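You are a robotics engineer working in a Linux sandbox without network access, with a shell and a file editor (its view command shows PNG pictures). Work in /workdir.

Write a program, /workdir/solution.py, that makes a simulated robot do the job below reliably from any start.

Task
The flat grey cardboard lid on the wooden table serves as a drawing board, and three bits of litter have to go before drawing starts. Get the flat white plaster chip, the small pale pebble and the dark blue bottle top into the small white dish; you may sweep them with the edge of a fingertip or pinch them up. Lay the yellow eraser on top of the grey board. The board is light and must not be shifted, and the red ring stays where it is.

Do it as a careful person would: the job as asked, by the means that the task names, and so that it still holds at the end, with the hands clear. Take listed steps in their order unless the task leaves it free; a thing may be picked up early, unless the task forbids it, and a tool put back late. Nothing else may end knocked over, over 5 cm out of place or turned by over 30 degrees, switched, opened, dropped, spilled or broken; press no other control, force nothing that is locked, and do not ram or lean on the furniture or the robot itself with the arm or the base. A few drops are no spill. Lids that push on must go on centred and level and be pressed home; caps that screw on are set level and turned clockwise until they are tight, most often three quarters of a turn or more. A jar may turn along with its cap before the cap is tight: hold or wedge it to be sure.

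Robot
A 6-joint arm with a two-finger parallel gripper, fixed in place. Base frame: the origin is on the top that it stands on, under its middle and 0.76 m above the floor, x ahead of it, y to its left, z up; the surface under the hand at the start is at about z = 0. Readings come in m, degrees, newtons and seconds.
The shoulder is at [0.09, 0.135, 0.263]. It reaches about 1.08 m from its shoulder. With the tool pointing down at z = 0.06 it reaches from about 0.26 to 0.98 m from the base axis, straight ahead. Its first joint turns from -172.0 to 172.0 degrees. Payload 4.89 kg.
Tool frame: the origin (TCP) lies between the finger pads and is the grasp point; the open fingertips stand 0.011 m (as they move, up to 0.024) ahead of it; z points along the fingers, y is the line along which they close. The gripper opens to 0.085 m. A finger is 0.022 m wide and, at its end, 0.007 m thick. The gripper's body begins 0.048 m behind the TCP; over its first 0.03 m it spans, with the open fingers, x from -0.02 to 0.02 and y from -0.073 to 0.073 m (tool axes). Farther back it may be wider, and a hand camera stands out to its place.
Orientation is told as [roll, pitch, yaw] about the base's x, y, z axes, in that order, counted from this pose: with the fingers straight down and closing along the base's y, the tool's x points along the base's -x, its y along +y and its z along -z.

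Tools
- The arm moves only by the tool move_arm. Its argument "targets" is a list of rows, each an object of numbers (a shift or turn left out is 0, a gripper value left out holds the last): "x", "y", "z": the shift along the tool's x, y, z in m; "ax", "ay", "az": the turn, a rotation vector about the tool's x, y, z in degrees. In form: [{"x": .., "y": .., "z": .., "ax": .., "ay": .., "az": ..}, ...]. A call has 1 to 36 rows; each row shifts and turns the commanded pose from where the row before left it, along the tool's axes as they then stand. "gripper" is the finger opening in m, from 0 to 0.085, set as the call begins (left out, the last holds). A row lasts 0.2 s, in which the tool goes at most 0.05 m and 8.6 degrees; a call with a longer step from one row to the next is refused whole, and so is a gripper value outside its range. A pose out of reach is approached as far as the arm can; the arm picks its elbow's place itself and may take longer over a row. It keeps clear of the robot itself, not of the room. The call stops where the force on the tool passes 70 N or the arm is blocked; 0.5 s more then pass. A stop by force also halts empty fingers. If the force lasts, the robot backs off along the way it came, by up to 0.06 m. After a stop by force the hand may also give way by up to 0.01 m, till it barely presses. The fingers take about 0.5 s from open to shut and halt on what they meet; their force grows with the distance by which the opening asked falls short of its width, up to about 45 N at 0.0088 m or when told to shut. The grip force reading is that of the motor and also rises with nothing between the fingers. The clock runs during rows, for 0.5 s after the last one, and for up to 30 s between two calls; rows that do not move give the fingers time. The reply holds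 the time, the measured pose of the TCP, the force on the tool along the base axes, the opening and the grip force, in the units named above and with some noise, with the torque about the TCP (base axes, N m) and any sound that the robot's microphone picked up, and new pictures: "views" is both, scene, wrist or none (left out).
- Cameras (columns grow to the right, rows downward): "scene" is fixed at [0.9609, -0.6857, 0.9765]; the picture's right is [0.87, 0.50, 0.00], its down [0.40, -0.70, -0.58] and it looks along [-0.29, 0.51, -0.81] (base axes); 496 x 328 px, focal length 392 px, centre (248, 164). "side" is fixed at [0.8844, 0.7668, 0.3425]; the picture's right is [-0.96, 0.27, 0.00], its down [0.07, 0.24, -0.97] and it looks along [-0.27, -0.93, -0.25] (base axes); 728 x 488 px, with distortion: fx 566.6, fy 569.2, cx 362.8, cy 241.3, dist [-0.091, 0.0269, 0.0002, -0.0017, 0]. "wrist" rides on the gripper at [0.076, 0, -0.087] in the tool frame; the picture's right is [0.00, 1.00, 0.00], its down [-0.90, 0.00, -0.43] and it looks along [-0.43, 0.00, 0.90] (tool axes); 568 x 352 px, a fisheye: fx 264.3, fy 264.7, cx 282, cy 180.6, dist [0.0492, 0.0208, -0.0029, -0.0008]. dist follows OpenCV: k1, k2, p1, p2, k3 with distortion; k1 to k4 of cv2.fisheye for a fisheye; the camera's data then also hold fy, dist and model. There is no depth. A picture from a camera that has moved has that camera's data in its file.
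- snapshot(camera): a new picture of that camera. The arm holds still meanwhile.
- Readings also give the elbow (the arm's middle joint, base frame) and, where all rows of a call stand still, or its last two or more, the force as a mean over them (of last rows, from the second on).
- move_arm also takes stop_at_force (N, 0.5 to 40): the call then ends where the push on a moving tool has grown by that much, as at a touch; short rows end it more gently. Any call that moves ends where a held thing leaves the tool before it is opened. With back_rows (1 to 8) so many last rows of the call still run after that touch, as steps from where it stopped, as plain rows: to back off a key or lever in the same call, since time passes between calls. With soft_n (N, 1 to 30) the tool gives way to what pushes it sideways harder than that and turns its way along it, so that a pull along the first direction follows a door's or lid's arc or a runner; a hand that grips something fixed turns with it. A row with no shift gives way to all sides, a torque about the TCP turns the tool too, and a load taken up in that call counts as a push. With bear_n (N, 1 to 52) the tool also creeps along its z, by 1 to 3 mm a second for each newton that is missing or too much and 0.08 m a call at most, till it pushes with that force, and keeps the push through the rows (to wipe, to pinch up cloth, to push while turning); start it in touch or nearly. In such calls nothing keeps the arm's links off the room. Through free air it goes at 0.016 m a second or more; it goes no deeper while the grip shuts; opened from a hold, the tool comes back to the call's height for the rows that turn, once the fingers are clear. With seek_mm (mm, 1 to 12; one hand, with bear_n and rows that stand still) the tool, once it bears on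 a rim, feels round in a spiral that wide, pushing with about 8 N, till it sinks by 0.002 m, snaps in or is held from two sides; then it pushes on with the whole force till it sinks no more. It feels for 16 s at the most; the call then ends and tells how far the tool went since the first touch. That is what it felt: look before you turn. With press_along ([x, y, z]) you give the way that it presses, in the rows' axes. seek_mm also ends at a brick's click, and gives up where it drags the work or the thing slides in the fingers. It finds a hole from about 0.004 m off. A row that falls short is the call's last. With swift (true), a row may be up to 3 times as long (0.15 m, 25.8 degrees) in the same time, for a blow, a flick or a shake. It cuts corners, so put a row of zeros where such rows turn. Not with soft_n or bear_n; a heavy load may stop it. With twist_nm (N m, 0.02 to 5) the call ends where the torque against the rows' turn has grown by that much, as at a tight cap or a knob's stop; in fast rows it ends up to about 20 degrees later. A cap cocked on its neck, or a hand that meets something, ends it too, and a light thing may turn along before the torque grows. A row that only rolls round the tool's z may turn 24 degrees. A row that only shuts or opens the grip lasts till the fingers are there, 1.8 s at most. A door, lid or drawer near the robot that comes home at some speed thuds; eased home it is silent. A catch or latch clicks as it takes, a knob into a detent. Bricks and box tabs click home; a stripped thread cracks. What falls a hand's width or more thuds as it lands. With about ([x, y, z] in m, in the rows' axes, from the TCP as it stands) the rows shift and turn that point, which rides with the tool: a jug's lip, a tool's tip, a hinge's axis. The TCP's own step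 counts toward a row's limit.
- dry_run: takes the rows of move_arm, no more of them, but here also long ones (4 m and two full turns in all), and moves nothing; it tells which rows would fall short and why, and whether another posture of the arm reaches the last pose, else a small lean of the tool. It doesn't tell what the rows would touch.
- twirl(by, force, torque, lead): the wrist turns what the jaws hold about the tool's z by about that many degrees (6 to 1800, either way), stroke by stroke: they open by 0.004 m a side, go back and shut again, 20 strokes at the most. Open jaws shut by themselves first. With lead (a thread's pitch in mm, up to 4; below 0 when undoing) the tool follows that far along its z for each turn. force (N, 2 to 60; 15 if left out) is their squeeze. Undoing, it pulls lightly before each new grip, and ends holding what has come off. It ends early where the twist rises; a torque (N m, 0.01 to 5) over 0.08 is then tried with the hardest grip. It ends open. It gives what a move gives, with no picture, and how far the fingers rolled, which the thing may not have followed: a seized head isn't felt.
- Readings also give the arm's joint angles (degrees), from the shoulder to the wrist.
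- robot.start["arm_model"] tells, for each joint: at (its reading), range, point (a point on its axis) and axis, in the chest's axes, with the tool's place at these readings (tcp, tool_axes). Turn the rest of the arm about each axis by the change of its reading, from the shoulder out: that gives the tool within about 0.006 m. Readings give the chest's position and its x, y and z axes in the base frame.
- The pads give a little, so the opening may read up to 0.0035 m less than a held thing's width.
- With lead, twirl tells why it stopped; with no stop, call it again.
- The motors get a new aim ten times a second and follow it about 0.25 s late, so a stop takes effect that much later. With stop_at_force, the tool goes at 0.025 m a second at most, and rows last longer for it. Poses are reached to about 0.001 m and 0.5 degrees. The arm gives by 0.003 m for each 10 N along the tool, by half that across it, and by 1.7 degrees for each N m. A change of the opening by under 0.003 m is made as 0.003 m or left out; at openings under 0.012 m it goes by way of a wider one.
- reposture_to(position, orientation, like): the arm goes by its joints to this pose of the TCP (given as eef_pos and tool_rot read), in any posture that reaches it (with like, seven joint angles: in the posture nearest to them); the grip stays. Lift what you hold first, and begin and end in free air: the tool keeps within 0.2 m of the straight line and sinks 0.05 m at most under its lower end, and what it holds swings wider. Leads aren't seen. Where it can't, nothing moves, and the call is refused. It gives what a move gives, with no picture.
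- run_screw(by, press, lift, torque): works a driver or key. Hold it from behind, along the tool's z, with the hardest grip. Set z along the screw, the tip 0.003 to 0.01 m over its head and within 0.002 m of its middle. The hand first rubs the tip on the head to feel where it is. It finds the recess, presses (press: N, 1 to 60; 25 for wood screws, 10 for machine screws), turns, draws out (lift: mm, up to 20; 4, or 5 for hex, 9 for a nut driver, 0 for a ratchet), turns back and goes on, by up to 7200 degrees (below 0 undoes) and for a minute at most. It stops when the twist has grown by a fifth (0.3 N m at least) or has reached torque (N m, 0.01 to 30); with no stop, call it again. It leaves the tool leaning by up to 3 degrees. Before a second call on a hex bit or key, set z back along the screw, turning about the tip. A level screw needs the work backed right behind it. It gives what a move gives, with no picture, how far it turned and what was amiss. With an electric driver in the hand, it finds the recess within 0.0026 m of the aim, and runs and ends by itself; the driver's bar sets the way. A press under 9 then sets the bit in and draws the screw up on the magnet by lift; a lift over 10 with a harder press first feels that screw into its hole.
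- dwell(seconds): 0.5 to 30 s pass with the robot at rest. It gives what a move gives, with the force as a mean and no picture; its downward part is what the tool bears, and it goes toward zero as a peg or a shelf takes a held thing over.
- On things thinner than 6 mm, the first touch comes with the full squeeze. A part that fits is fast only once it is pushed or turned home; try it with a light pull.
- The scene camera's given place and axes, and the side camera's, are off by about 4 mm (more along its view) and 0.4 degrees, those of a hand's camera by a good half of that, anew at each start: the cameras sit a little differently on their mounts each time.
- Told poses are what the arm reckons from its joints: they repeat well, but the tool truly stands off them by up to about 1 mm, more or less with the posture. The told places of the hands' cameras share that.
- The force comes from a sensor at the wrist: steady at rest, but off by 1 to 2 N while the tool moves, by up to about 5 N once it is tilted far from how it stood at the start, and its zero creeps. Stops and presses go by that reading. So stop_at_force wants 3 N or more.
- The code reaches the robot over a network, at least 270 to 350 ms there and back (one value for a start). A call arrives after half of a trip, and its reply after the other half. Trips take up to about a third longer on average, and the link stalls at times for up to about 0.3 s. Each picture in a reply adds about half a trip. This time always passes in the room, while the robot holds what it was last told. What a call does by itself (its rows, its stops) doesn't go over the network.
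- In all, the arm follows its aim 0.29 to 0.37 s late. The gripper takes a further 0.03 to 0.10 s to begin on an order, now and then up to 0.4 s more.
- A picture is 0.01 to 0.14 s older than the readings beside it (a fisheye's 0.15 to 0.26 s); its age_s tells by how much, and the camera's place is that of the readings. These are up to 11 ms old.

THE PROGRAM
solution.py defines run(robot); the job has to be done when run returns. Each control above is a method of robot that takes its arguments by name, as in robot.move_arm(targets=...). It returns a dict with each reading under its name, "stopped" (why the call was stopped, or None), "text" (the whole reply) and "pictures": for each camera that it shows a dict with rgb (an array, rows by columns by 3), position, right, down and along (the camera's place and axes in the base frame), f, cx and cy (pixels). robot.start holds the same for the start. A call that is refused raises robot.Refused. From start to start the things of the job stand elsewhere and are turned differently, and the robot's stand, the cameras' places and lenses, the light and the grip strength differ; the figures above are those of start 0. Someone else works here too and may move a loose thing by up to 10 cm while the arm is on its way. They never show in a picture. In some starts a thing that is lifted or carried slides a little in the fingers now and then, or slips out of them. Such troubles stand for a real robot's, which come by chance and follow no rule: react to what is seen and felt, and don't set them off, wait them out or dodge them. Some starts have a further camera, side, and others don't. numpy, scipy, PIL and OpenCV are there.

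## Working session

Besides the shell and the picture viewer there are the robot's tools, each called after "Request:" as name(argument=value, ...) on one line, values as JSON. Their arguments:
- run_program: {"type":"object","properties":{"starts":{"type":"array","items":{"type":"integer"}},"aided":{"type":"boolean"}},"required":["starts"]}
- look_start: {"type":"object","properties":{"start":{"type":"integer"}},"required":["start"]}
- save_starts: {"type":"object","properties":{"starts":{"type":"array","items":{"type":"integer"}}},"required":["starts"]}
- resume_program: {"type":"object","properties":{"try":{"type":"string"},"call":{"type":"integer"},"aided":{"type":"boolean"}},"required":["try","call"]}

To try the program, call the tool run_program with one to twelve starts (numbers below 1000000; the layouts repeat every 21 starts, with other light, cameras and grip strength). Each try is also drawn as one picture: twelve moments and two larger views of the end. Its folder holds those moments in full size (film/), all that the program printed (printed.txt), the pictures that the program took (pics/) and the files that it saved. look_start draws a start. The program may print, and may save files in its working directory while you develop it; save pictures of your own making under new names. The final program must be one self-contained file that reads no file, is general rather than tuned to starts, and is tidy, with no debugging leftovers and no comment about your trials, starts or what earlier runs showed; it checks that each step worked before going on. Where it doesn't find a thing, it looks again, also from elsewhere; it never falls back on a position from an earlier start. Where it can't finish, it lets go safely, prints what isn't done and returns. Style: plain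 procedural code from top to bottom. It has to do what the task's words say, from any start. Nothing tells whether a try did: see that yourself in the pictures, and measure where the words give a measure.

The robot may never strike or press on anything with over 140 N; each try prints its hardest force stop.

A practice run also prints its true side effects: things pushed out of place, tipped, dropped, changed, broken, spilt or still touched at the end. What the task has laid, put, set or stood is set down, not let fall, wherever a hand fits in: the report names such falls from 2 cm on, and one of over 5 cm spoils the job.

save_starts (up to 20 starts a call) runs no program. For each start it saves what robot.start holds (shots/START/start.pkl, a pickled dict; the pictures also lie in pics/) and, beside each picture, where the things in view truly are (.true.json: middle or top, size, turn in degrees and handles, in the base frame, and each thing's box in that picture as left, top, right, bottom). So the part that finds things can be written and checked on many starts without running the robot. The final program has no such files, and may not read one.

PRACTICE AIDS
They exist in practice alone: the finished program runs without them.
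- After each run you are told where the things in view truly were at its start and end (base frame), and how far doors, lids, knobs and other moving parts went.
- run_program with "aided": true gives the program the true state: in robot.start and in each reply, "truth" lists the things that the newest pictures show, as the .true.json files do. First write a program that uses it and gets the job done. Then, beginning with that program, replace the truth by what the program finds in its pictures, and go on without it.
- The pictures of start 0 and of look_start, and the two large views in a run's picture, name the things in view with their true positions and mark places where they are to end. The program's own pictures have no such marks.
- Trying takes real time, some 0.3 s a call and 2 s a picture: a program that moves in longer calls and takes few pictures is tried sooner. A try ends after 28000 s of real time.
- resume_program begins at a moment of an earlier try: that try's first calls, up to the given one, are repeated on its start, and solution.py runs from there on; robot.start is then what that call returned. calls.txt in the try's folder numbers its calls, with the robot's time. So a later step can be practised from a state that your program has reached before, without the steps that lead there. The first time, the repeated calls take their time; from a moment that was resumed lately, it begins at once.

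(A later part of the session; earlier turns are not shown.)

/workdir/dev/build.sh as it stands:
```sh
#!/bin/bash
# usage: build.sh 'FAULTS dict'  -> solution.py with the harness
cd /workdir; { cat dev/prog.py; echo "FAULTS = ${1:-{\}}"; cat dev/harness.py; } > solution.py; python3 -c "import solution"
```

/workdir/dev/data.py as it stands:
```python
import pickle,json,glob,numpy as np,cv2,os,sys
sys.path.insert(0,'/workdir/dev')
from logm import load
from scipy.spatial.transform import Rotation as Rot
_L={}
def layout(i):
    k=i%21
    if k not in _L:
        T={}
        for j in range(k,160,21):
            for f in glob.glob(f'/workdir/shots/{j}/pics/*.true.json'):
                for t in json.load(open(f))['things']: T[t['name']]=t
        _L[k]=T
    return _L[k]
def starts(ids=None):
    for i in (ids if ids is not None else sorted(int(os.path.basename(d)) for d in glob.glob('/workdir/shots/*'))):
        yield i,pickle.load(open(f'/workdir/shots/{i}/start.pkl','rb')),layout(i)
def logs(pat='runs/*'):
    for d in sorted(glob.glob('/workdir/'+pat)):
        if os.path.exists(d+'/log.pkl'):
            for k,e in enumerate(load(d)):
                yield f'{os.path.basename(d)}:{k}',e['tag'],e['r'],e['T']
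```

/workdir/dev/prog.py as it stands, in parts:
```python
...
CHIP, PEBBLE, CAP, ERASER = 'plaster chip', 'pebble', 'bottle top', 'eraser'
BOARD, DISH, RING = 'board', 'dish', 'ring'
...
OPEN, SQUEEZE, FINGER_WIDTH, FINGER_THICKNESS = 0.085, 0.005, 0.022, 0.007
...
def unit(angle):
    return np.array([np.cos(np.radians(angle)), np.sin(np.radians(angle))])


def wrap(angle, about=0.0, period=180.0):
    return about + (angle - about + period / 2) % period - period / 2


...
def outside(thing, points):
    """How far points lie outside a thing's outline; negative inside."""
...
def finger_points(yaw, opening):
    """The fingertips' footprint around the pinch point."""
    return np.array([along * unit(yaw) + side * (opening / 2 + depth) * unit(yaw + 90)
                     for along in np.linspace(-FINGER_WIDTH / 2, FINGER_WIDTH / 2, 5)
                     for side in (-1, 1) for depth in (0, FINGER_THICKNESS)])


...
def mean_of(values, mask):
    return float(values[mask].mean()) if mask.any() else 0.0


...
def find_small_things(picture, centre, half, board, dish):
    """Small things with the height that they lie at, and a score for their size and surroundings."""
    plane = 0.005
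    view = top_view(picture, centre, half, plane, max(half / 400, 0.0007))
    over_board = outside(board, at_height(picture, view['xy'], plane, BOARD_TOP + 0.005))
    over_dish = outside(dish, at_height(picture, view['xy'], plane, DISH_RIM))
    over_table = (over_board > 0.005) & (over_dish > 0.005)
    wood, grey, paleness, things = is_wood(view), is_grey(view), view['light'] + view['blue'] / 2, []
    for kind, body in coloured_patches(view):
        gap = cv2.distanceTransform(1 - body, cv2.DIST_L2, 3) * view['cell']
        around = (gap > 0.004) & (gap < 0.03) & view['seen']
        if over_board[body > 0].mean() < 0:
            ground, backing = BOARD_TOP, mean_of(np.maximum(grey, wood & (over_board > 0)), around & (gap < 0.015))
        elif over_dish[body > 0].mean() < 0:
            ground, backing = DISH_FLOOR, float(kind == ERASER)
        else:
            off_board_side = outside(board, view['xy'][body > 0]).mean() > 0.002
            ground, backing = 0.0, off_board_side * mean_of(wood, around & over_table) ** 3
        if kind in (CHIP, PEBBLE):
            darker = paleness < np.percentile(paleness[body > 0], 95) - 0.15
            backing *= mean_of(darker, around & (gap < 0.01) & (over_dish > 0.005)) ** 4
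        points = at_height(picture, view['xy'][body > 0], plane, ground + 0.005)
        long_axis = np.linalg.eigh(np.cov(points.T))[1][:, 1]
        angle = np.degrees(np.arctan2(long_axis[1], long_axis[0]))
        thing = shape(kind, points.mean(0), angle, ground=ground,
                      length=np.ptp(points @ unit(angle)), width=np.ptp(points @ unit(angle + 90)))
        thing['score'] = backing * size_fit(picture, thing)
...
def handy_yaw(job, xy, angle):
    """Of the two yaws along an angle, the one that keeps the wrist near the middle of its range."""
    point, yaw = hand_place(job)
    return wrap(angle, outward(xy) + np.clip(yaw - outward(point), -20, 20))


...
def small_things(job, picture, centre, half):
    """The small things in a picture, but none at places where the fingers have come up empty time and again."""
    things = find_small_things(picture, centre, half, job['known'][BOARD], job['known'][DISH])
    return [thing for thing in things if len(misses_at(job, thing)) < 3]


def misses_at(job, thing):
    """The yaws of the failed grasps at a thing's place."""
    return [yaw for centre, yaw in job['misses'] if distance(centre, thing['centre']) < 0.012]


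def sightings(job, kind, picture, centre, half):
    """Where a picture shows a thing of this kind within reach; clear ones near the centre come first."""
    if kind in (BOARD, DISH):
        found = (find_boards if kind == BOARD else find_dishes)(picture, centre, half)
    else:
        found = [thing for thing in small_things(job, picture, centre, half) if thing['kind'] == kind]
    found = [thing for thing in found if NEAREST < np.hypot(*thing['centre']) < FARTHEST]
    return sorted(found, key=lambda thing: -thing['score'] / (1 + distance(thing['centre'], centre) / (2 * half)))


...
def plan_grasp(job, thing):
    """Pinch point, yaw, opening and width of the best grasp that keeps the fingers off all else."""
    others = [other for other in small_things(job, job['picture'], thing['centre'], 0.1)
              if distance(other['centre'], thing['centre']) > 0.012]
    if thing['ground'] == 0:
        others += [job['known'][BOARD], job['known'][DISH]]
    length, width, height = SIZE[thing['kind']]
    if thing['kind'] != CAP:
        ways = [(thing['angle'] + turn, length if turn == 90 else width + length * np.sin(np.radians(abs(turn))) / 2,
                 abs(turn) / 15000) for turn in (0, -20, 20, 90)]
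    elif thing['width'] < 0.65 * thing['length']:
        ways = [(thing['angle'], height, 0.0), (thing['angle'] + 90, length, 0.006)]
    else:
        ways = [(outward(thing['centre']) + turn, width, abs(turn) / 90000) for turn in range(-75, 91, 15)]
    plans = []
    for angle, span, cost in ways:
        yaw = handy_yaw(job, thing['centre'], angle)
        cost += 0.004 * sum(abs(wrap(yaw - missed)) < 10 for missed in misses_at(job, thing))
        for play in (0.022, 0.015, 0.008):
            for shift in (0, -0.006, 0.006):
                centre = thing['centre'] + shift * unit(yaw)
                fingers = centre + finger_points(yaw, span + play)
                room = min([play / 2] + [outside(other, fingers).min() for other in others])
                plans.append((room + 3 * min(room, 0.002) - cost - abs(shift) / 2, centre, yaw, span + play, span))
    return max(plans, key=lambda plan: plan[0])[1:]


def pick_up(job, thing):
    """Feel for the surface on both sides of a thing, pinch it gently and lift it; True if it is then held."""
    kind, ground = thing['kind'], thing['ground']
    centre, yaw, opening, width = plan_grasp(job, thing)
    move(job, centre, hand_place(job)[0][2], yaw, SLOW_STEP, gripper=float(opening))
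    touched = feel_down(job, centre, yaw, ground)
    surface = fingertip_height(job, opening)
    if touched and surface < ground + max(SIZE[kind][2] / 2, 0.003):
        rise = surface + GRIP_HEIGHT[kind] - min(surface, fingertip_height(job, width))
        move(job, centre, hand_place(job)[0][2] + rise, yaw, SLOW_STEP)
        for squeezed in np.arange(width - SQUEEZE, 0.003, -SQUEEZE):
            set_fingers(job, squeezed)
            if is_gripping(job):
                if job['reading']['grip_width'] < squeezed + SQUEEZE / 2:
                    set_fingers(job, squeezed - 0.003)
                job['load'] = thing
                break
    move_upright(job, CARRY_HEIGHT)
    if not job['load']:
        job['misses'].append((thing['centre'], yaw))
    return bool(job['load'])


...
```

```bash
cd /workdir && cat dev/t_small3.py dev/logm.py dev/t_small2.py; cat dev/fpm.py
```

```text
from t_small2 import *
import re
pat=sys.argv[1] if len(sys.argv)>1 else 'runs/*'
for id,tag,r,T in logs(pat):
    if 'wrist' not in r['pictures'] or id[:3]<'012': continue
    p=picture_of(r,'wrist'); c=np.array(r['eef_pos']); last=tag.split('/')[-1]
    if last=='close_in board': do('board',id,p,c,0.2,T,ALL)
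    elif last.startswith('close_in') and last[9:] in ALL:
        n=last[9:]; do(('near' if c[2]>0.12 else 'hover')+(' on board' if T[n]['centre'][2]>0.025 else ' on table'),id,p,c,0.17,T,[n,RING])
report()
import sys,pickle,numpy as np,cv2,glob,re
def load(d):
    L=pickle.load(open(d+'/log.pkl','rb'))
    for e in L:
        for p in e['r']['pictures'].values(): p['rgb']=cv2.imdecode(p['rgb'],1)
    return L
if __name__=='__main__':
    pat=sys.argv[1]; ims=[]
    for d in sys.argv[3:]:
        for k,e in enumerate(load(d)):
            if re.search(pat,e['tag']) and 'wrist' in e['r']['pictures']:
                im=e['r']['pictures']['wrist']['rgb'][:,:,::-1].copy(); cv2.putText(im,d[-8:]+f' {k} '+e['tag'],(5,20),0,0.6,(0,255,0),2); ims.append(im)
    n=3
    while len(ims)%n: ims.append(np.zeros_like(ims[0]))
    cv2.imwrite(sys.argv[2],np.vstack([np.hstack(ims[k:k+n]) for k in range(0,len(ims),n)]))
from data import *
from prog import *
np.set_printoptions(precision=3,suppress=True,linewidth=220)
G={};FP={}
def do(grp,id,p,c,h,T,want):
    T=dict(T); T[RING]=T.get('curtain ring',dict(centre=[9,9,0],yaw=0)); b=T['shoe box lid']; th=find_small_things(p,c,h,shape(BOARD,b['centre'],b['yaw']),shape(DISH,T['trinket dish']['centre']))
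    for n in want:
        t=T[n]; u,v=project(p,np.array(t['centre'],float)); 
        vis=20<u<p['rgb'].shape[1]-20 and 15<v<p['rgb'].shape[0]-15 and p['clear'][int(v)-12:int(v)+12,int(u)-12:int(u)+12].all() and np.abs(np.array(t['centre'][:2])-c[:2]).max()<h-.03
        m=[x for x in th if distance(x['centre'],t['centre'])<0.028 and x['kind']==n]
        if vis and (n==ERASER or distance(t['centre'],T['trinket dish']['centre'])>0.055):
            x=max(m,key=lambda x:x['score']) if m else None
            G.setdefault((grp,n),[]).append((id,x and [1000*distance(x['centre'],t['centre']),abs(wrap(x['angle']-t['yaw']-90)),x['length']*1000,x['width']*1000,x['score']]))
    for x in th:
        if x['score']>0.2 and distance(x['centre'],T[x['kind']]['centre'])>0.028 and .24<np.hypot(*x['centre'])<1.04: FP.setdefault((grp,x['kind']),[]).append((round(float(x['score']),2),id,x['centre'].round(2).tolist()))
ALL=[CHIP,PEBBLE,CAP,ERASER,RING]
def report():
    for k in sorted(G):
        a=np.array([x for _,x in G[k] if x]); miss=[i for i,x in G[k] if not x or x[4]<0.2]
        if len(a): q=np.percentile(a,[0,5,50,95,100],axis=0); print(k,len(a),'miss',len(miss),miss[:4],'err',q[2:,0].round(1),'ang',q[2:,1].round(),'L',q[::2,2].round(),'W',q[::2,3].round(),'sc',q[:3,4].round(2))
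    for k,v in FP.items(): print('FP',k,len(v),sum(x[0]>.5 for x in v),sorted(v,key=lambda x:-x[0])[:2])
    pickle.dump((G,FP),open('fp.pkl','wb'))
if __name__=='__main__':
    for i,s,T in starts():
        p=picture_of(s,'scene'); do('scene',i,p,p['position'][:2]-p['along'][:2]*p['position'][2]/p['along'][2],0.6,T,ALL)
        do('wrist',i,picture_of(s,'wrist'),np.array(s['eef_pos']),0.35,T,ALL)
    for id,tag,r,T in logs('runs/01[01]*'):
        if 'wrist' not in r['pictures']: continue
        p=picture_of(r,'wrist'); c=np.array(r['eef_pos'])
        if tag=='board': do('board',id,p,c,0.25,T,ALL)
        if tag=='check eraser': do('laid',id,p,c,0.2,T,[ERASER])
        if tag.startswith('look'):
            n=tag[5:-5]
            if T[n]['centre'][2]<.04: do('look',id,p,c,0.16,T,[n,RING])
    report()
from data import *
from prog import *
G,FP=pickle.load(open('fp.pkl','rb')); items=[(k,x) for k,v in FP.items() for x in v if isinstance(x[1],str)]
if len(sys.argv)>1: items=[(k,(0,i,None)) for k,v in G.items() for i,x in v if isinstance(i,str) and (not x or x[4]<float(sys.argv[1]))]
ims=[];Ls={}
for k,(sc,id,c) in items[:24]:
    d,n=id.split(':'); L=Ls.setdefault(d,load('/workdir/runs/'+d)); e=L[int(n)]; p=picture_of(e['r'],'wrist')
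    if c is None: c=e['T'][k[1] if k[1]!=RING else 'curtain ring']['centre']
    else: c=[*c,0.033 if outside(shape(BOARD,e["T"]["shoe box lid"]["centre"],e["T"]["shoe box lid"]["yaw"]),np.array(c))<0.008 else 0.005]
    u,v=project(p,np.array(c,float)); im=cv2.getRectSubPix(p['rgb'][:,:,::-1].copy(),(140,110),(float(u),float(v)))
    im=cv2.resize(im,None,fx=2,fy=2,interpolation=cv2.INTER_CUBIC); cv2.circle(im,(140,110),40,(0,255,0)); cv2.putText(im,f'{id[4:]} {k[1][:6]} {sc}',(2,14),0,0.5,(0,255,0),1); ims.append(im)
while len(ims)%6: ims.append(ims[0]*0)
cv2.imwrite('m1.png',np.vstack([np.hstack(ims[k:k+6]) for k in range(0,len(ims),6)]))
```

```bash
cd /workdir/dev && cp prog.py prog_v3.py && python3 - <<'E'
s=open('prog.py').read()
def rep(a,b):
    global s
    assert s.count(a)==1,(s.count(a),a)
    s=s.replace(a,b)
rep("""    over_table = (over_board > 0.005) & (over_dish > 0.005)
""","""    off_board = outside(board, view['xy'])
    over_table = (np.minimum(over_board, off_board) > 0.005) & (over_dish > 0.005)
""")
rep("if over_board[body > 0].mean() < 0:","if over_board[body > 0].mean() < -0.004:")
rep("""            off_board_side = outside(board, view['xy'][body > 0]).mean() > 0.002
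            ground, backing = 0.0, off_board_side * mean_of(wood, around & over_table) ** 3
""","""            ground, backing = 0.0, (off_board[body > 0].mean() > 0.002) * mean_of(wood, around & over_table) ** 3
""")
rep("""def sightings(job, kind, picture, centre, half):""","""def could_be(job, thing, kind):
    \"\"\"On the table the chip and the pebble can pass for each other, but neither gets far from where it last was.\"\"\"
    if thing['ground'] != 0 or not {thing['kind'], kind} <= {CHIP, PEBBLE}:
        return thing['kind'] == kind
    return outside(job['known'].get(kind, job['known'][BOARD]), thing['centre']) < 0.15


def sightings(job, kind, picture, centre, half):""")
rep("""        found = [thing for thing in small_things(job, picture, centre, half) if thing['kind'] == kind]
""","""        found = [{**thing, 'kind': kind, 'score': thing['score'] * (1 if thing['kind'] == kind else 0.5)}
                 for thing in small_things(job, picture, centre, half) if could_be(job, thing, kind)]
""")
rep("len(misses_at(job, thing)) < 3]","len(misses_at(job, thing)) < 4]")
rep("""    plans = []
    for angle, span, cost in ways:
        yaw = handy_yaw(job, thing['centre'], angle)
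        cost += 0.004 * sum(abs(wrap(yaw - missed)) < 10 for missed in misses_at(job, thing))
        for play in (0.022, 0.015, 0.008):
            for shift in (0, -0.006, 0.006):
                centre = thing['centre'] + shift * unit(yaw)
                fingers = centre + finger_points(yaw, span + play)
                room = min([play / 2] + [outside(other, fingers).min() for other in others])
                plans.append((room + 3 * min(room, 0.002) - cost - abs(shift) / 2, centre, yaw, span + play, span))
""","""    plans, misses = [], misses_at(job, thing)
    for angle, span, cost in ways:
        yaw = handy_yaw(job, thing['centre'], angle)
        cost += 0.003 * sum(abs(wrap(yaw - missed)) < 10 for missed in misses)
        for play in (0.022, 0.015, 0.008):
            for shift in (0, -0.006, 0.006, -0.009, 0.009):
                centre = thing['centre'] + shift * unit(yaw)
                fingers = centre + finger_points(yaw, span + play)
                room = min([play / 2] + [outside(other, fingers).min() - 0.002 * len(misses) for other in others])
                merit = room + 3 * min(room, 0.002) + play / 10 - cost - abs(shift) / 2
                plans.append((merit, centre, yaw, span + play, span))
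""")
rep("for squeezed in np.arange(width - SQUEEZE, 0.003, -SQUEEZE):","for squeezed in [*np.arange(width - SQUEEZE, 0.003, -SQUEEZE), 0.0]:")
open('prog.py','w').write(s)
E
python3 t_small3.py 'runs/01[23]*' 2>&1 | tail -30; python3 t_small2.py | tail -40
```

```text
('board', 'eraser') 39 miss 1 ['013_start27:57'] err [2.8 4.5 5. ] ang [1. 2. 5.] L [32. 33. 37.] W [15. 16. 23.] sc [0.81 0.85 0.9 ]
('board', 'pebble') 20 miss 17 ['013_start24:18', '013_start24:21', '013_start24:24', '013_start24:29'] err [2.9 4.6 4.7] ang [ 8. 15. 17.] L [24. 26. 29.] W [11. 15. 16.] sc [0.68 0.73 0.9 ]
('board', 'plaster chip') 14 miss 1 ['013_start27:14'] err [3.  5.  5.6] ang [2. 3. 3.] L [37. 37. 39.] W [18. 19. 21.] sc [0.94 0.95 0.98]
('hover on board', 'bottle top') 15 miss 0 [] err [3.  4.8 6.1] ang [43. 80. 86.] L [30. 34. 36.] W [28. 30. 32.] sc [0.83 0.83 0.91]
('hover on board', 'pebble') 15 miss 0 [] err [2.3 2.9 3. ] ang [11. 17. 18.] L [23. 27. 33.] W [13. 15. 15.] sc [0.67 0.68 0.89]
('hover on board', 'plaster chip') 14 miss 0 [] err [2.2 4.1 4.3] ang [2. 3. 3.] L [37. 38. 40.] W [18. 20. 20.] sc [0.95 0.95 0.98]
('hover on table', 'bottle top') 9 miss 0 [] err [2.3 5.6 5.7] ang [41. 61. 62.] L [28. 31. 33.] W [27. 28. 29.] sc [0.81 0.87 0.99]
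('hover on table', 'eraser') 22 miss 0 [] err [2.3 5.8 5.9] ang [0. 1. 1.] L [36. 39. 40.] W [19. 20. 21.] sc [0.96 0.96 0.99]
('hover on table', 'pebble') 20 miss 0 [] err [3.3 4.  4.9] ang [ 9. 11. 12.] L [24. 26. 32.] W [14. 15. 16.] sc [0.81 0.82 0.87]
('hover on table', 'plaster chip') 12 miss 0 [] err [2.4 4.4 5. ] ang [1. 4. 5.] L [30. 39. 40.] W [18. 20. 21.] sc [0.65 0.68 1.  ]
('hover on table', 'ring') 1 miss 0 [] err [0.7 0.7 0.7] ang [81. 81. 81.] L [37. 37. 37.] W [33. 33. 33.] sc [0.95 0.95 0.95]
('near on board', 'bottle top') 15 miss 0 [] err [2.9 4.6 4.9] ang [42. 79. 87.] L [30. 33. 35.] W [29. 30. 31.] sc [0.91 0.92 0.97]
('near on board', 'pebble') 15 miss 0 [] err [2.6 3.3 3.5] ang [11. 17. 18.] L [24. 27. 31.] W [14. 15. 15.] sc [0.77 0.77 0.91]
('near on board', 'plaster chip') 14 miss 0 [] err [2.3 4.5 4.9] ang [2. 3. 3.] L [37. 38. 39.] W [19. 20. 20.] sc [0.96 0.97 0.99]
('near on table', 'bottle top') 9 miss 0 [] err [2.1 4.6 5.3] ang [37. 73. 81.] L [27. 28. 31.] W [25. 27. 28.] sc [0.8  0.87 0.99]
('near on table', 'eraser') 22 miss 0 [] err [2.3 5.1 6.1] ang [1. 1. 3.] L [36. 38. 40.] W [20. 21. 22.] sc [0.93 0.98 1.  ]
('near on table', 'pebble') 17 miss 4 ['013_start27:25', '013_start27:30', '013_start27:65', '013_start27:70'] err [2.7 5.4 5.5] ang [ 6. 10. 16.] L [25. 29. 31.] W [12. 15. 16.] sc [0.84 0.86 0.95]
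('near on table', 'plaster chip') 12 miss 11 ['013_start23:9', '013_start23:15', '013_start23:30', '013_start23:59'] err [2.2 4.2 4.3] ang [2. 2. 3.] L [32. 38. 40.] W [18. 20. 21.] sc [0.81 0.9  1.  ]
('near on table', 'ring') 3 miss 0 [] err [1.8 3.2 3.3] ang [87. 89. 89.] L [36. 36. 38.] W [33. 33. 33.] sc [0.95 0.95 0.95]
FP ('near on table', 'plaster chip') 4 0 [(0.4, '013_start29:32', [0.45, -0.63]), (0.24, '013_start23:59', [0.67, -0.17])]
FP ('near on table', 'pebble') 21 16 [(1.0, '013_start28:25', [0.49, -0.37]), (0.96, '013_start28:9', [0.49, -0.37])]
FP ('hover on table', 'pebble') 10 4 [(0.94, '013_start24:53', [0.65, -0.63]), (0.84, '013_start24:10', [0.56, -0.74])]
FP ('hover on table', 'plaster chip') 1 1 [(0.71, '013_start23:45', [0.68, -0.25])]
FP ('board', 'pebble') 15 9 [(0.86, '013_start29:14', [0.5, -0.45]), (0.85, '013_start29:11', [0.5, -0.45])]
FP ('hover on board', 'pebble') 1 1 [(0.68, '013_start24:14', [0.42, -0.68])]
FP ('near on board', 'pebble') 3 2 [(0.98, '013_start28:32', [0.48, -0.37]), (0.59, '013_start26:6', [0.96, -0.01])]
FP ('board', 'eraser') 1 1 [(1.0, '013_start27:57', [0.47, -0.16])]
FP ('near on board', 'eraser') 1 1 [(1.0, '013_start27:58', [0.48, -0.16])]
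FP ('hover on board', 'eraser') 1 1 [(1.0, '013_start27:59', [0.47, -0.16])]
FP ('near on board', 'plaster chip') 1 0 [(0.34, '013_start30:6', [0.54, -0.6])]
('board', 'bottle top') 16 miss 0 [] err [2.3 5.1 6.2] ang [53. 80. 83.] L [27. 32. 36.] W [25. 30. 32.] sc [0.7  0.73 0.98]
('board', 'eraser') 2 miss 0 [] err [1.5 1.8 1.8] ang [2. 2. 2.] L [38. 41. 44.] W [23. 25. 26.] sc [0.95 0.95 0.95]
('board', 'pebble') 16 miss 0 [] err [2.2 4.  5. ] ang [12. 17. 24.] L [24. 26. 29.] W [11. 15. 16.] sc [0.6  0.64 0.81]
('board', 'plaster chip') 16 miss 0 [] err [2.9 4.9 7.2] ang [2. 3. 3.] L [35. 37. 39.] W [18. 19. 21.] sc [0.58 0.81 0.97]
('board', 'ring') 1 miss 0 [] err [2.4 2.4 2.4] ang [60. 60. 60.] L [37. 37. 37.] W [34. 34. 34.] sc [0.97 0.97 0.97]
('laid', 'eraser') 16 miss 0 [] err [1.6 4.1 5.3] ang [0. 1. 1.] L [32. 34. 36.] W [16. 17. 18.] sc [0.57 0.65 0.92]
('look', 'bottle top') 32 miss 0 [] err [2.  5.8 7. ] ang [51. 70. 72.] L [29. 33. 36.] W [27. 30. 32.] sc [0.67 0.72 0.93]
('look', 'eraser') 34 miss 0 [] err [2.3 5.  5.9] ang [1. 1. 2.] L [36. 38. 41.] W [19. 20. 22.] sc [0.93 0.95 0.99]
('look', 'pebble') 32 miss 0 [] err [2.5 4.5 6. ] ang [10. 16. 18.] L [24. 27. 33.] W [12. 15. 16.] sc [0.63 0.67 0.9 ]
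('look', 'plaster chip') 32 miss 0 [] err [2.5 5.2 5.5] ang [1. 2. 3.] L [36. 38. 40.] W [18. 19. 20.] sc [0.6  0.78 0.97]
('look', 'ring') 8 miss 0 [] err [3.5 4.6 4.6] ang [80. 88. 89.] L [35. 36. 36.] W [32. 32. 32.] sc [0.92 0.92 0.92]
('scene', 'bottle top') 158 miss 2 [1, 104] err [ 6.3 14.1 22. ] ang [51. 86. 90.] L [25. 38. 51.] W [21. 29. 37.] sc [0.47 0.66 0.94]
('scene', 'eraser') 158 miss 2 [98, 135] err [ 6.8 16.9 23.5] ang [ 5. 18. 50.] L [32. 42. 56.] W [17. 25. 41.] sc [0.67 0.82 0.99]
('scene', 'pebble') 92 miss 68 [0, 1, 2, 4] err [ 6.8 13.7 25.1] ang [13. 35. 48.] L [18. 25. 34.] W [ 7. 11. 17.] sc [0.2  0.23 0.52]
('scene', 'plaster chip') 159 miss 1 [104] err [ 6.8 14.6 18.9] ang [ 2.  7. 10.] L [30. 37. 44.] W [15. 20. 24.] sc [0.61 0.81 0.97]
('scene', 'ring') 144 miss 10 [54, 58, 73, 75] err [ 6.7 14.2 20.4] ang [73. 89. 90.] L [30. 37. 43.] W [21. 33. 36.] sc [0.4  0.8  0.95]
('wrist', 'bottle top') 71 miss 0 [] err [2.4 5.7 9.1] ang [41. 83. 88.] L [28. 34. 41.] W [20. 30. 34.] sc [0.55 0.77 0.96]
('wrist', 'eraser') 60 miss 0 [] err [3.1 6.  6.9] ang [1. 5. 6.] L [32. 39. 48.] W [17. 22. 30.] sc [0.69 0.92 0.99]
('wrist', 'pebble') 62 miss 12 [3, 18, 50, 64] err [ 2.9  6.3 10.8] ang [10. 27. 39.] L [18. 26. 33.] W [ 8. 14. 17.] sc [0.24 0.32 0.71]
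('wrist', 'plaster chip') 73 miss 0 [] err [ 2.9  6.2 10. ] ang [2. 4. 5.] L [34. 37. 40.] W [16. 19. 23.] sc [0.6  0.86 0.98]
('wrist', 'ring') 62 miss 5 [60, 69, 88, 134] err [2.7 6.7 7.8] ang [82. 89. 90.] L [34. 37. 41.] W [31. 33. 35.] sc [0.73 0.91 0.96]
FP ('scene', 'pebble') 151 103 [(1.0, 0, [0.17, 0.36]), (1.0, 2, [0.79, -0.13])]
FP ('scene', 'bottle top') 6 5 [(0.84, 1, [0.47, -0.42]), (0.82, 1, [0.56, -0.39])]
FP ('wrist', 'plaster chip') 5 4 [(0.9, 18, [0.06, -0.26]), (0.73, 3, [0.24, -0.42])]
FP ('scene', 'plaster chip') 52 31 [(0.99, 28, [0.05, -0.26]), (0.98, 142, [0.07, -0.72])]
FP ('wrist', 'pebble') 46 23 [(1.0, 20, [0.3, -0.93]), (1.0, 40, [0.25, -0.91])]
FP ('scene', 'ring') 6 2 [(0.72, 91, [-0.09, -0.82]), (0.57, 87, [-0.09, -0.83])]
FP ('scene', 'eraser') 1 1 [(0.99, 135, [0.74, -0.17])]
FP ('board', 'pebble') 4 3 [(0.72, '010_start3:1', [0.45, -0.67]), (0.72, '011_start7:1', [0.23, -0.4])]
FP ('look', 'pebble') 5 2 [(0.67, '011_start10:15', [1.03, 0.06]), (0.55, '010_start5:15', [0.94, -0.03])]
```

```bash
cd /workdir && grep -h TRUTH runs/01[23]*/dbg.txt | grep -i eraser | tail -30 | cut -c1-160; grep -v ' \. ' runs/013_start27/dbg.txt | grep -n -i eraser | cut -c1-200 | head -40
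```

```text
 170.0 #83        TRUTH eraser [0.478, -0.221, 0.05] -> [0.28, -0.519, 0.048] tilt 0
 181.5 #83        TRUTH eraser [0.18, -0.541, 0.049] -> [0.577, -0.591, 0.05] tilt 0
 170.2 #83        TRUTH eraser [0.523, -0.032, 0.049] -> [0.392, -0.308, 0.049] tilt 1
 170.9 #83        TRUTH eraser [0.647, 0.211, 0.049] -> [0.469, -0.302, 0.048] tilt 1
 261.6 #129        TRUTH eraser [0.661, -0.502, 0.05] -> [0.764, -0.259, 0.049] tilt 0
 292.8 #143        TRUTH eraser [0.763, -0.26, 0.048] -> [0.866, -0.015, 0.048] tilt 0
 248.0 #129        TRUTH eraser [0.509, 0.118, 0.05] -> [0.492, -0.102, 0.049] tilt 0
 250.8 #129        TRUTH eraser [0.492, -0.102, 0.049] -> [0.479, -0.13, 0.005] tilt 0
 278.7 #143        TRUTH eraser [0.478, -0.13, 0.05] -> [0.475, -0.346, 0.05] tilt 0
 305.1 #155        TRUTH eraser [0.218, -0.813, 0.049] -> [0.35, -0.708, 0.05] tilt 1
 307.5 #155        TRUTH eraser [0.35, -0.708, 0.05] -> [0.344, -0.709, 0.005] tilt 0
 332.9 #169        TRUTH eraser [0.345, -0.708, 0.049] -> [0.478, -0.602, 0.049] tilt 2
 357.0 #183        TRUTH eraser [0.64, -0.049, 0.05] -> [0.575, -0.264, 0.048] tilt 1
 386.3 #197        TRUTH eraser [0.575, -0.263, 0.05] -> [0.502, -0.502, 0.049] tilt 1
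 259.1 #129        TRUTH eraser [0.748, -0.084, 0.05] -> [0.578, -0.187, 0.05] tilt 1
 261.7 #129        TRUTH eraser [0.578, -0.187, 0.05] -> [0.587, -0.185, 0.005] tilt 0
 287.5 #143        TRUTH eraser [0.586, -0.187, 0.05] -> [0.387, -0.302, 0.05] tilt 0
 244.6 #129        TRUTH eraser [0.512, -0.311, 0.051] -> [0.663, -0.224, 0.05] tilt 0
 272.6 #143        TRUTH eraser [0.663, -0.224, 0.05] -> [0.837, -0.127, 0.049] tilt 1
 341.8 #171        TRUTH eraser [0.586, -0.025, 0.05] -> [0.477, -0.127, 0.049] tilt 1
 368.0 #183      TRUTH eraser [0.477, -0.127, 0.049] -> [0.472, -0.161, 0.005] tilt 180
 371.8 #185        TRUTH eraser [0.472, -0.161, 0.051] -> [0.349, -0.244, 0.05] tilt 180
 376.9 #189        TRUTH eraser [0.566, 0.035, 0.05] -> [0.526, -0.055, 0.051] tilt 0
 379.1 #189        TRUTH eraser [0.526, -0.055, 0.051] -> [0.554, -0.034, 0.005] tilt 180
 404.7 #203        TRUTH eraser [0.555, -0.035, 0.05] -> [0.477, -0.161, 0.049] tilt 179
 308.6 #157        TRUTH eraser [0.598, -0.242, 0.051] -> [0.485, -0.285, 0.051] tilt 0
 256.0 #130        TRUTH eraser [0.711, -0.182, 0.049] -> [0.592, -0.305, 0.049] tilt 1
 258.4 #130        TRUTH eraser [0.592, -0.305, 0.049] -> [0.606, -0.303, 0.005] tilt 0
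 287.2 #144        TRUTH eraser [0.605, -0.303, 0.049] -> [0.458, -0.447, 0.049] tilt 0
4:   0.0 #0    sightings -> [<eraser [ 0.585 -0.025] a180 g0.0 38x26 s1.000 err [-1.2  0.5] 5deg>]
195: 315.2 #157  lay_eraser 
201: 319.7 #159    close_in  <eraser [ 0.585 -0.025] a180 g0.0 38x26 s1.000 err [-1.2  0.5] 5deg>
202: 323.9 #161      sightings -> [<eraser [ 0.587 -0.025] a175 g0.0 38x20 s1.000 err [0.9 0.3] 0deg>]
203: 326.0 #163      sightings -> [<eraser [ 0.586 -0.025] a176 g0.0 38x19 s0.996 err [0.2 0.4] 1deg>]
204: 326.0 #163    close_in -> <eraser [ 0.586 -0.025] a176 g0.0 38x19 s0.996 err [0.2 0.4] 1deg>
205: 326.0 #163    pick_up  <eraser [ 0.586 -0.025] a176 g0.0 38x19 s0.996 err [0.2 0.4] 1deg>
213: 341.8 #171        TRUTH eraser [0.586, -0.025, 0.05] -> [0.477, -0.127, 0.049] tilt 1
214: 345.4 #171        INJECTED DROP eraser
220: 350.1 #174    close_in  <eraser [ 0.44 -0.16] a-27 g0.0 35x18 s0.000 err [-37.  -33.2] -6deg>
221: 354.4 #176      sightings -> [<eraser [ 0.473 -0.162] a-175 g0.0 38x20 s1.000 err [ -4.3 -35.3] 26deg>]
222: 357.1 #178      sightings -> [<eraser [ 0.473 -0.161] a-173 g0.0 37x19 s1.000 err [ -3.8 -34.5] 28deg>]
223: 357.1 #178    close_in -> <eraser [ 0.473 -0.161] a-173 g0.0 37x19 s1.000 err [ -3.8 -34.5] 28deg>
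224: 357.1 #178    pick_up  <eraser [ 0.473 -0.161] a-173 g0.0 37x19 s1.000 err [ -3.8 -34.5] 28deg>
229: 368.0 #183      TRUTH eraser [0.477, -0.127, 0.049] -> [0.472, -0.161, 0.005] tilt 180
233: 371.8 #185        TRUTH eraser [0.472, -0.161, 0.051] -> [0.349, -0.244, 0.05] tilt 180
240: 388.5 #192    look_over_board -> [<eraser [ 0.35  -0.245] a137 g0.028 33x17 s0.957 err [-0.  -0.2] -3deg>]
256: 408.1 #200    look_over_board -> [<eraser [ 0.348 -0.246] a139 g0.028 33x16 s0.921 err [-1.8 -0.9] -1deg>]
275: 429.4 #210    look_over_board -> [<eraser [ 0.348 -0.246] a139 g0.028 32x16 s0.910 err [-1.9 -1.1] -1deg>]
310: 511.0 #248    look_over_board -> [<eraser [ 0.348 -0.246] a140 g0.028 33x16 s0.921 err [-2.  -0.5] -0deg>]
```

```bash
cd /workdir && grep -n FAULTS solution.py | head -2; dev/build.sh "{CHIP:0.6,PEBBLE:0.55,CAP:0.65,ERASER:0.5}"
```

```text
812:FAULTS = {CHIP:0.6,PEBBLE:0.55,CAP:0.65,ERASER:0.5}
816:_H = {'log': [], 'T': {}, 'r': None, 'job': None, 'stack': [], 'n': 0, 'faults': FAULTS, 'used': set()}
```

Request:
run_program(starts=[23,24,27,28], aided=true)

```text
start 23: the program ran to its end; ended at 302 s after 156 calls; force stops 0; side effects: none; picture: runs/014_start23/film.png
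truly, at the start (base frame, m): plaster chip middle [0.477, -0.516, 0.031], turned 56.0 degrees; trinket dish middle [0.487, -0.229, 0.012], turned 100.0 degrees; pebble middle [0.555, -0.583, 0.032], turned 56.0 degrees; bottle top middle [0.457, -0.636, 0.034], turned 56.0 degrees; eraser middle [0.217, -0.812, 0.005], turned -39.0 degrees; shoe box lid middle [0.479, -0.603, 0.014], turned 56.0 degrees; curtain ring middle [0.26, -0.417, 0.005], turned 90.0 degrees
truly, at the end (base frame, m): plaster chip middle [0.48, -0.239, 0.011], turned -117.0 degrees; trinket dish middle [0.487, -0.229, 0.012], turned 100.0 degrees; pebble middle [0.503, -0.225, 0.012], turned 115.0 degrees; bottle top middle [0.48, -0.211, 0.014], turned 47.0 degrees; eraser middle [0.479, -0.603, 0.033], turned 35.0 degrees; shoe box lid middle [0.479, -0.603, 0.014], turned 56.0 degrees; curtain ring middle [0.26, -0.417, 0.005], turned 90.0 degrees
The plaster chip slipped out of the fingers.
The pebble slipped out of the fingers.
The bottle top slipped out of the fingers.
The eraser slipped out of the fingers.
Done: the litter is in the dish and the eraser lies on the board.
t 301.5 calls 156 cpu 12

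start 24: the program ran to its end; ended at 349 s after 177 calls; force stops 0; side effects: none; picture: runs/014_start24/film.png
truly, at the start (base frame, m): plaster chip middle [0.545, -0.426, 0.031], turned 23.0 degrees; trinket dish middle [0.64, -0.696, 0.012], turned -33.0 degrees; pebble middle [0.575, -0.524, 0.032], turned 23.0 degrees; bottle top middle [0.464, -0.516, 0.034], turned 23.0 degrees; eraser middle [0.64, -0.049, 0.005], turned 134.0 degrees; shoe box lid middle [0.501, -0.5, 0.014], turned 23.0 degrees
truly, at the end (base frame, m): plaster chip middle [0.622, -0.698, 0.011], turned 132.0 degrees; trinket dish middle [0.637, -0.697, 0.012], turned -33.0 degrees; pebble middle [0.655, -0.698, 0.012], turned -77.0 degrees; bottle top middle [0.637, -0.677, 0.017], turned -17.0 degrees; eraser middle [0.499, -0.501, 0.033], turned 41.0 degrees; shoe box lid middle [0.501, -0.5, 0.014], turned 23.0 degrees; curtain ring middle [0.713, -0.302, 0.005], turned -45.0 degrees
The plaster chip slipped out of the fingers.
The pebble slipped out of the fingers.
The bottle top slipped out of the fingers.
The eraser slipped out of the fingers.
Done: the litter is in the dish and the eraser lies on the board.
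t 348.6 calls 177 cpu 14

start 27: the program ran to its end; ended at 651 s after 326 calls; force stops 0; side effects: none; picture: runs/014_start27/film.png
truly, at the start (base frame, m): plaster chip middle [0.436, -0.261, 0.031], turned -45.0 degrees; trinket dish middle [0.488, -0.404, 0.012], turned 136.0 degrees; pebble middle [0.356, -0.325, 0.032], turned -45.0 degrees; bottle top middle [0.322, -0.218, 0.034], turned -45.0 degrees; eraser middle [0.586, -0.025, 0.005], turned -95.0 degrees; shoe box lid middle [0.35, -0.247, 0.014], turned -45.0 degrees; curtain ring middle [0.607, -0.197, 0.005], turned -45.0 degrees
truly, at the end (base frame, m): plaster chip middle [0.479, -0.414, 0.011], turned 137.0 degrees; trinket dish middle [0.488, -0.406, 0.012], turned 136.0 degrees; pebble middle [0.414, -0.386, 0.006], turned 174.0 degrees; bottle top middle [0.485, -0.389, 0.016], turned -77.0 degrees; eraser middle [0.35, -0.247, 0.033], turned -131.0 degrees; shoe box lid middle [0.35, -0.247, 0.014], turned -45.0 degrees; curtain ring middle [0.607, -0.197, 0.005], turned -45.0 degrees
The plaster chip slipped out of the fingers.
The pebble slipped out of the fingers.
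The bottle top slipped out of the fingers.
The eraser slipped out of the fingers.
Not done: the pebble is not seen in the dish.
t 650.9 calls 326 cpu 41

start 28: the program ran to its end; ended at 662 s after 305 calls; force stops 0; side effects: eraser was let fall 2 cm into its place; picture: runs/014_start28/film.png
truly, at the start (base frame, m): plaster chip middle [0.562, -0.174, 0.031], turned -45.0 degrees; trinket dish middle [0.432, -0.415, 0.012], turned -77.0 degrees; pebble middle [0.482, -0.238, 0.032], turned -45.0 degrees; bottle top middle [0.448, -0.131, 0.034], turned -45.0 degrees; eraser middle [0.564, 0.036, 0.005], turned 159.0 degrees; shoe box lid middle [0.477, -0.16, 0.014], turned -45.0 degrees; curtain ring middle [0.717, -0.131, 0.005], turned -45.0 degrees
truly, at the end (base frame, m): plaster chip middle [0.427, -0.421, 0.011], turned -58.0 degrees; trinket dish middle [0.431, -0.418, 0.012], turned -77.0 degrees; pebble middle [0.429, -0.36, 0.004], turned 57.0 degrees; bottle top middle [0.431, -0.401, 0.017], turned 163.0 degrees; eraser middle [0.459, -0.151, 0.033], turned 51.0 degrees; shoe box lid middle [0.477, -0.16, 0.014], turned -45.0 degrees; curtain ring middle [0.717, -0.131, 0.005], turned -45.0 degrees
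The plaster chip slipped out of the fingers.
The pebble slipped out of the fingers.
The pebble slipped out of the fingers.
The pebble slipped out of the fingers.
The pebble slipped out of the fingers.
The pebble slipped out of the fingers.
The pebble slipped out of the fingers.
The bottle top slipped out of the fingers.
The eraser slipped out of the fingers.
Not done: the pebble is not seen in the dish.
t 661.4 calls 305 cpu 28
```

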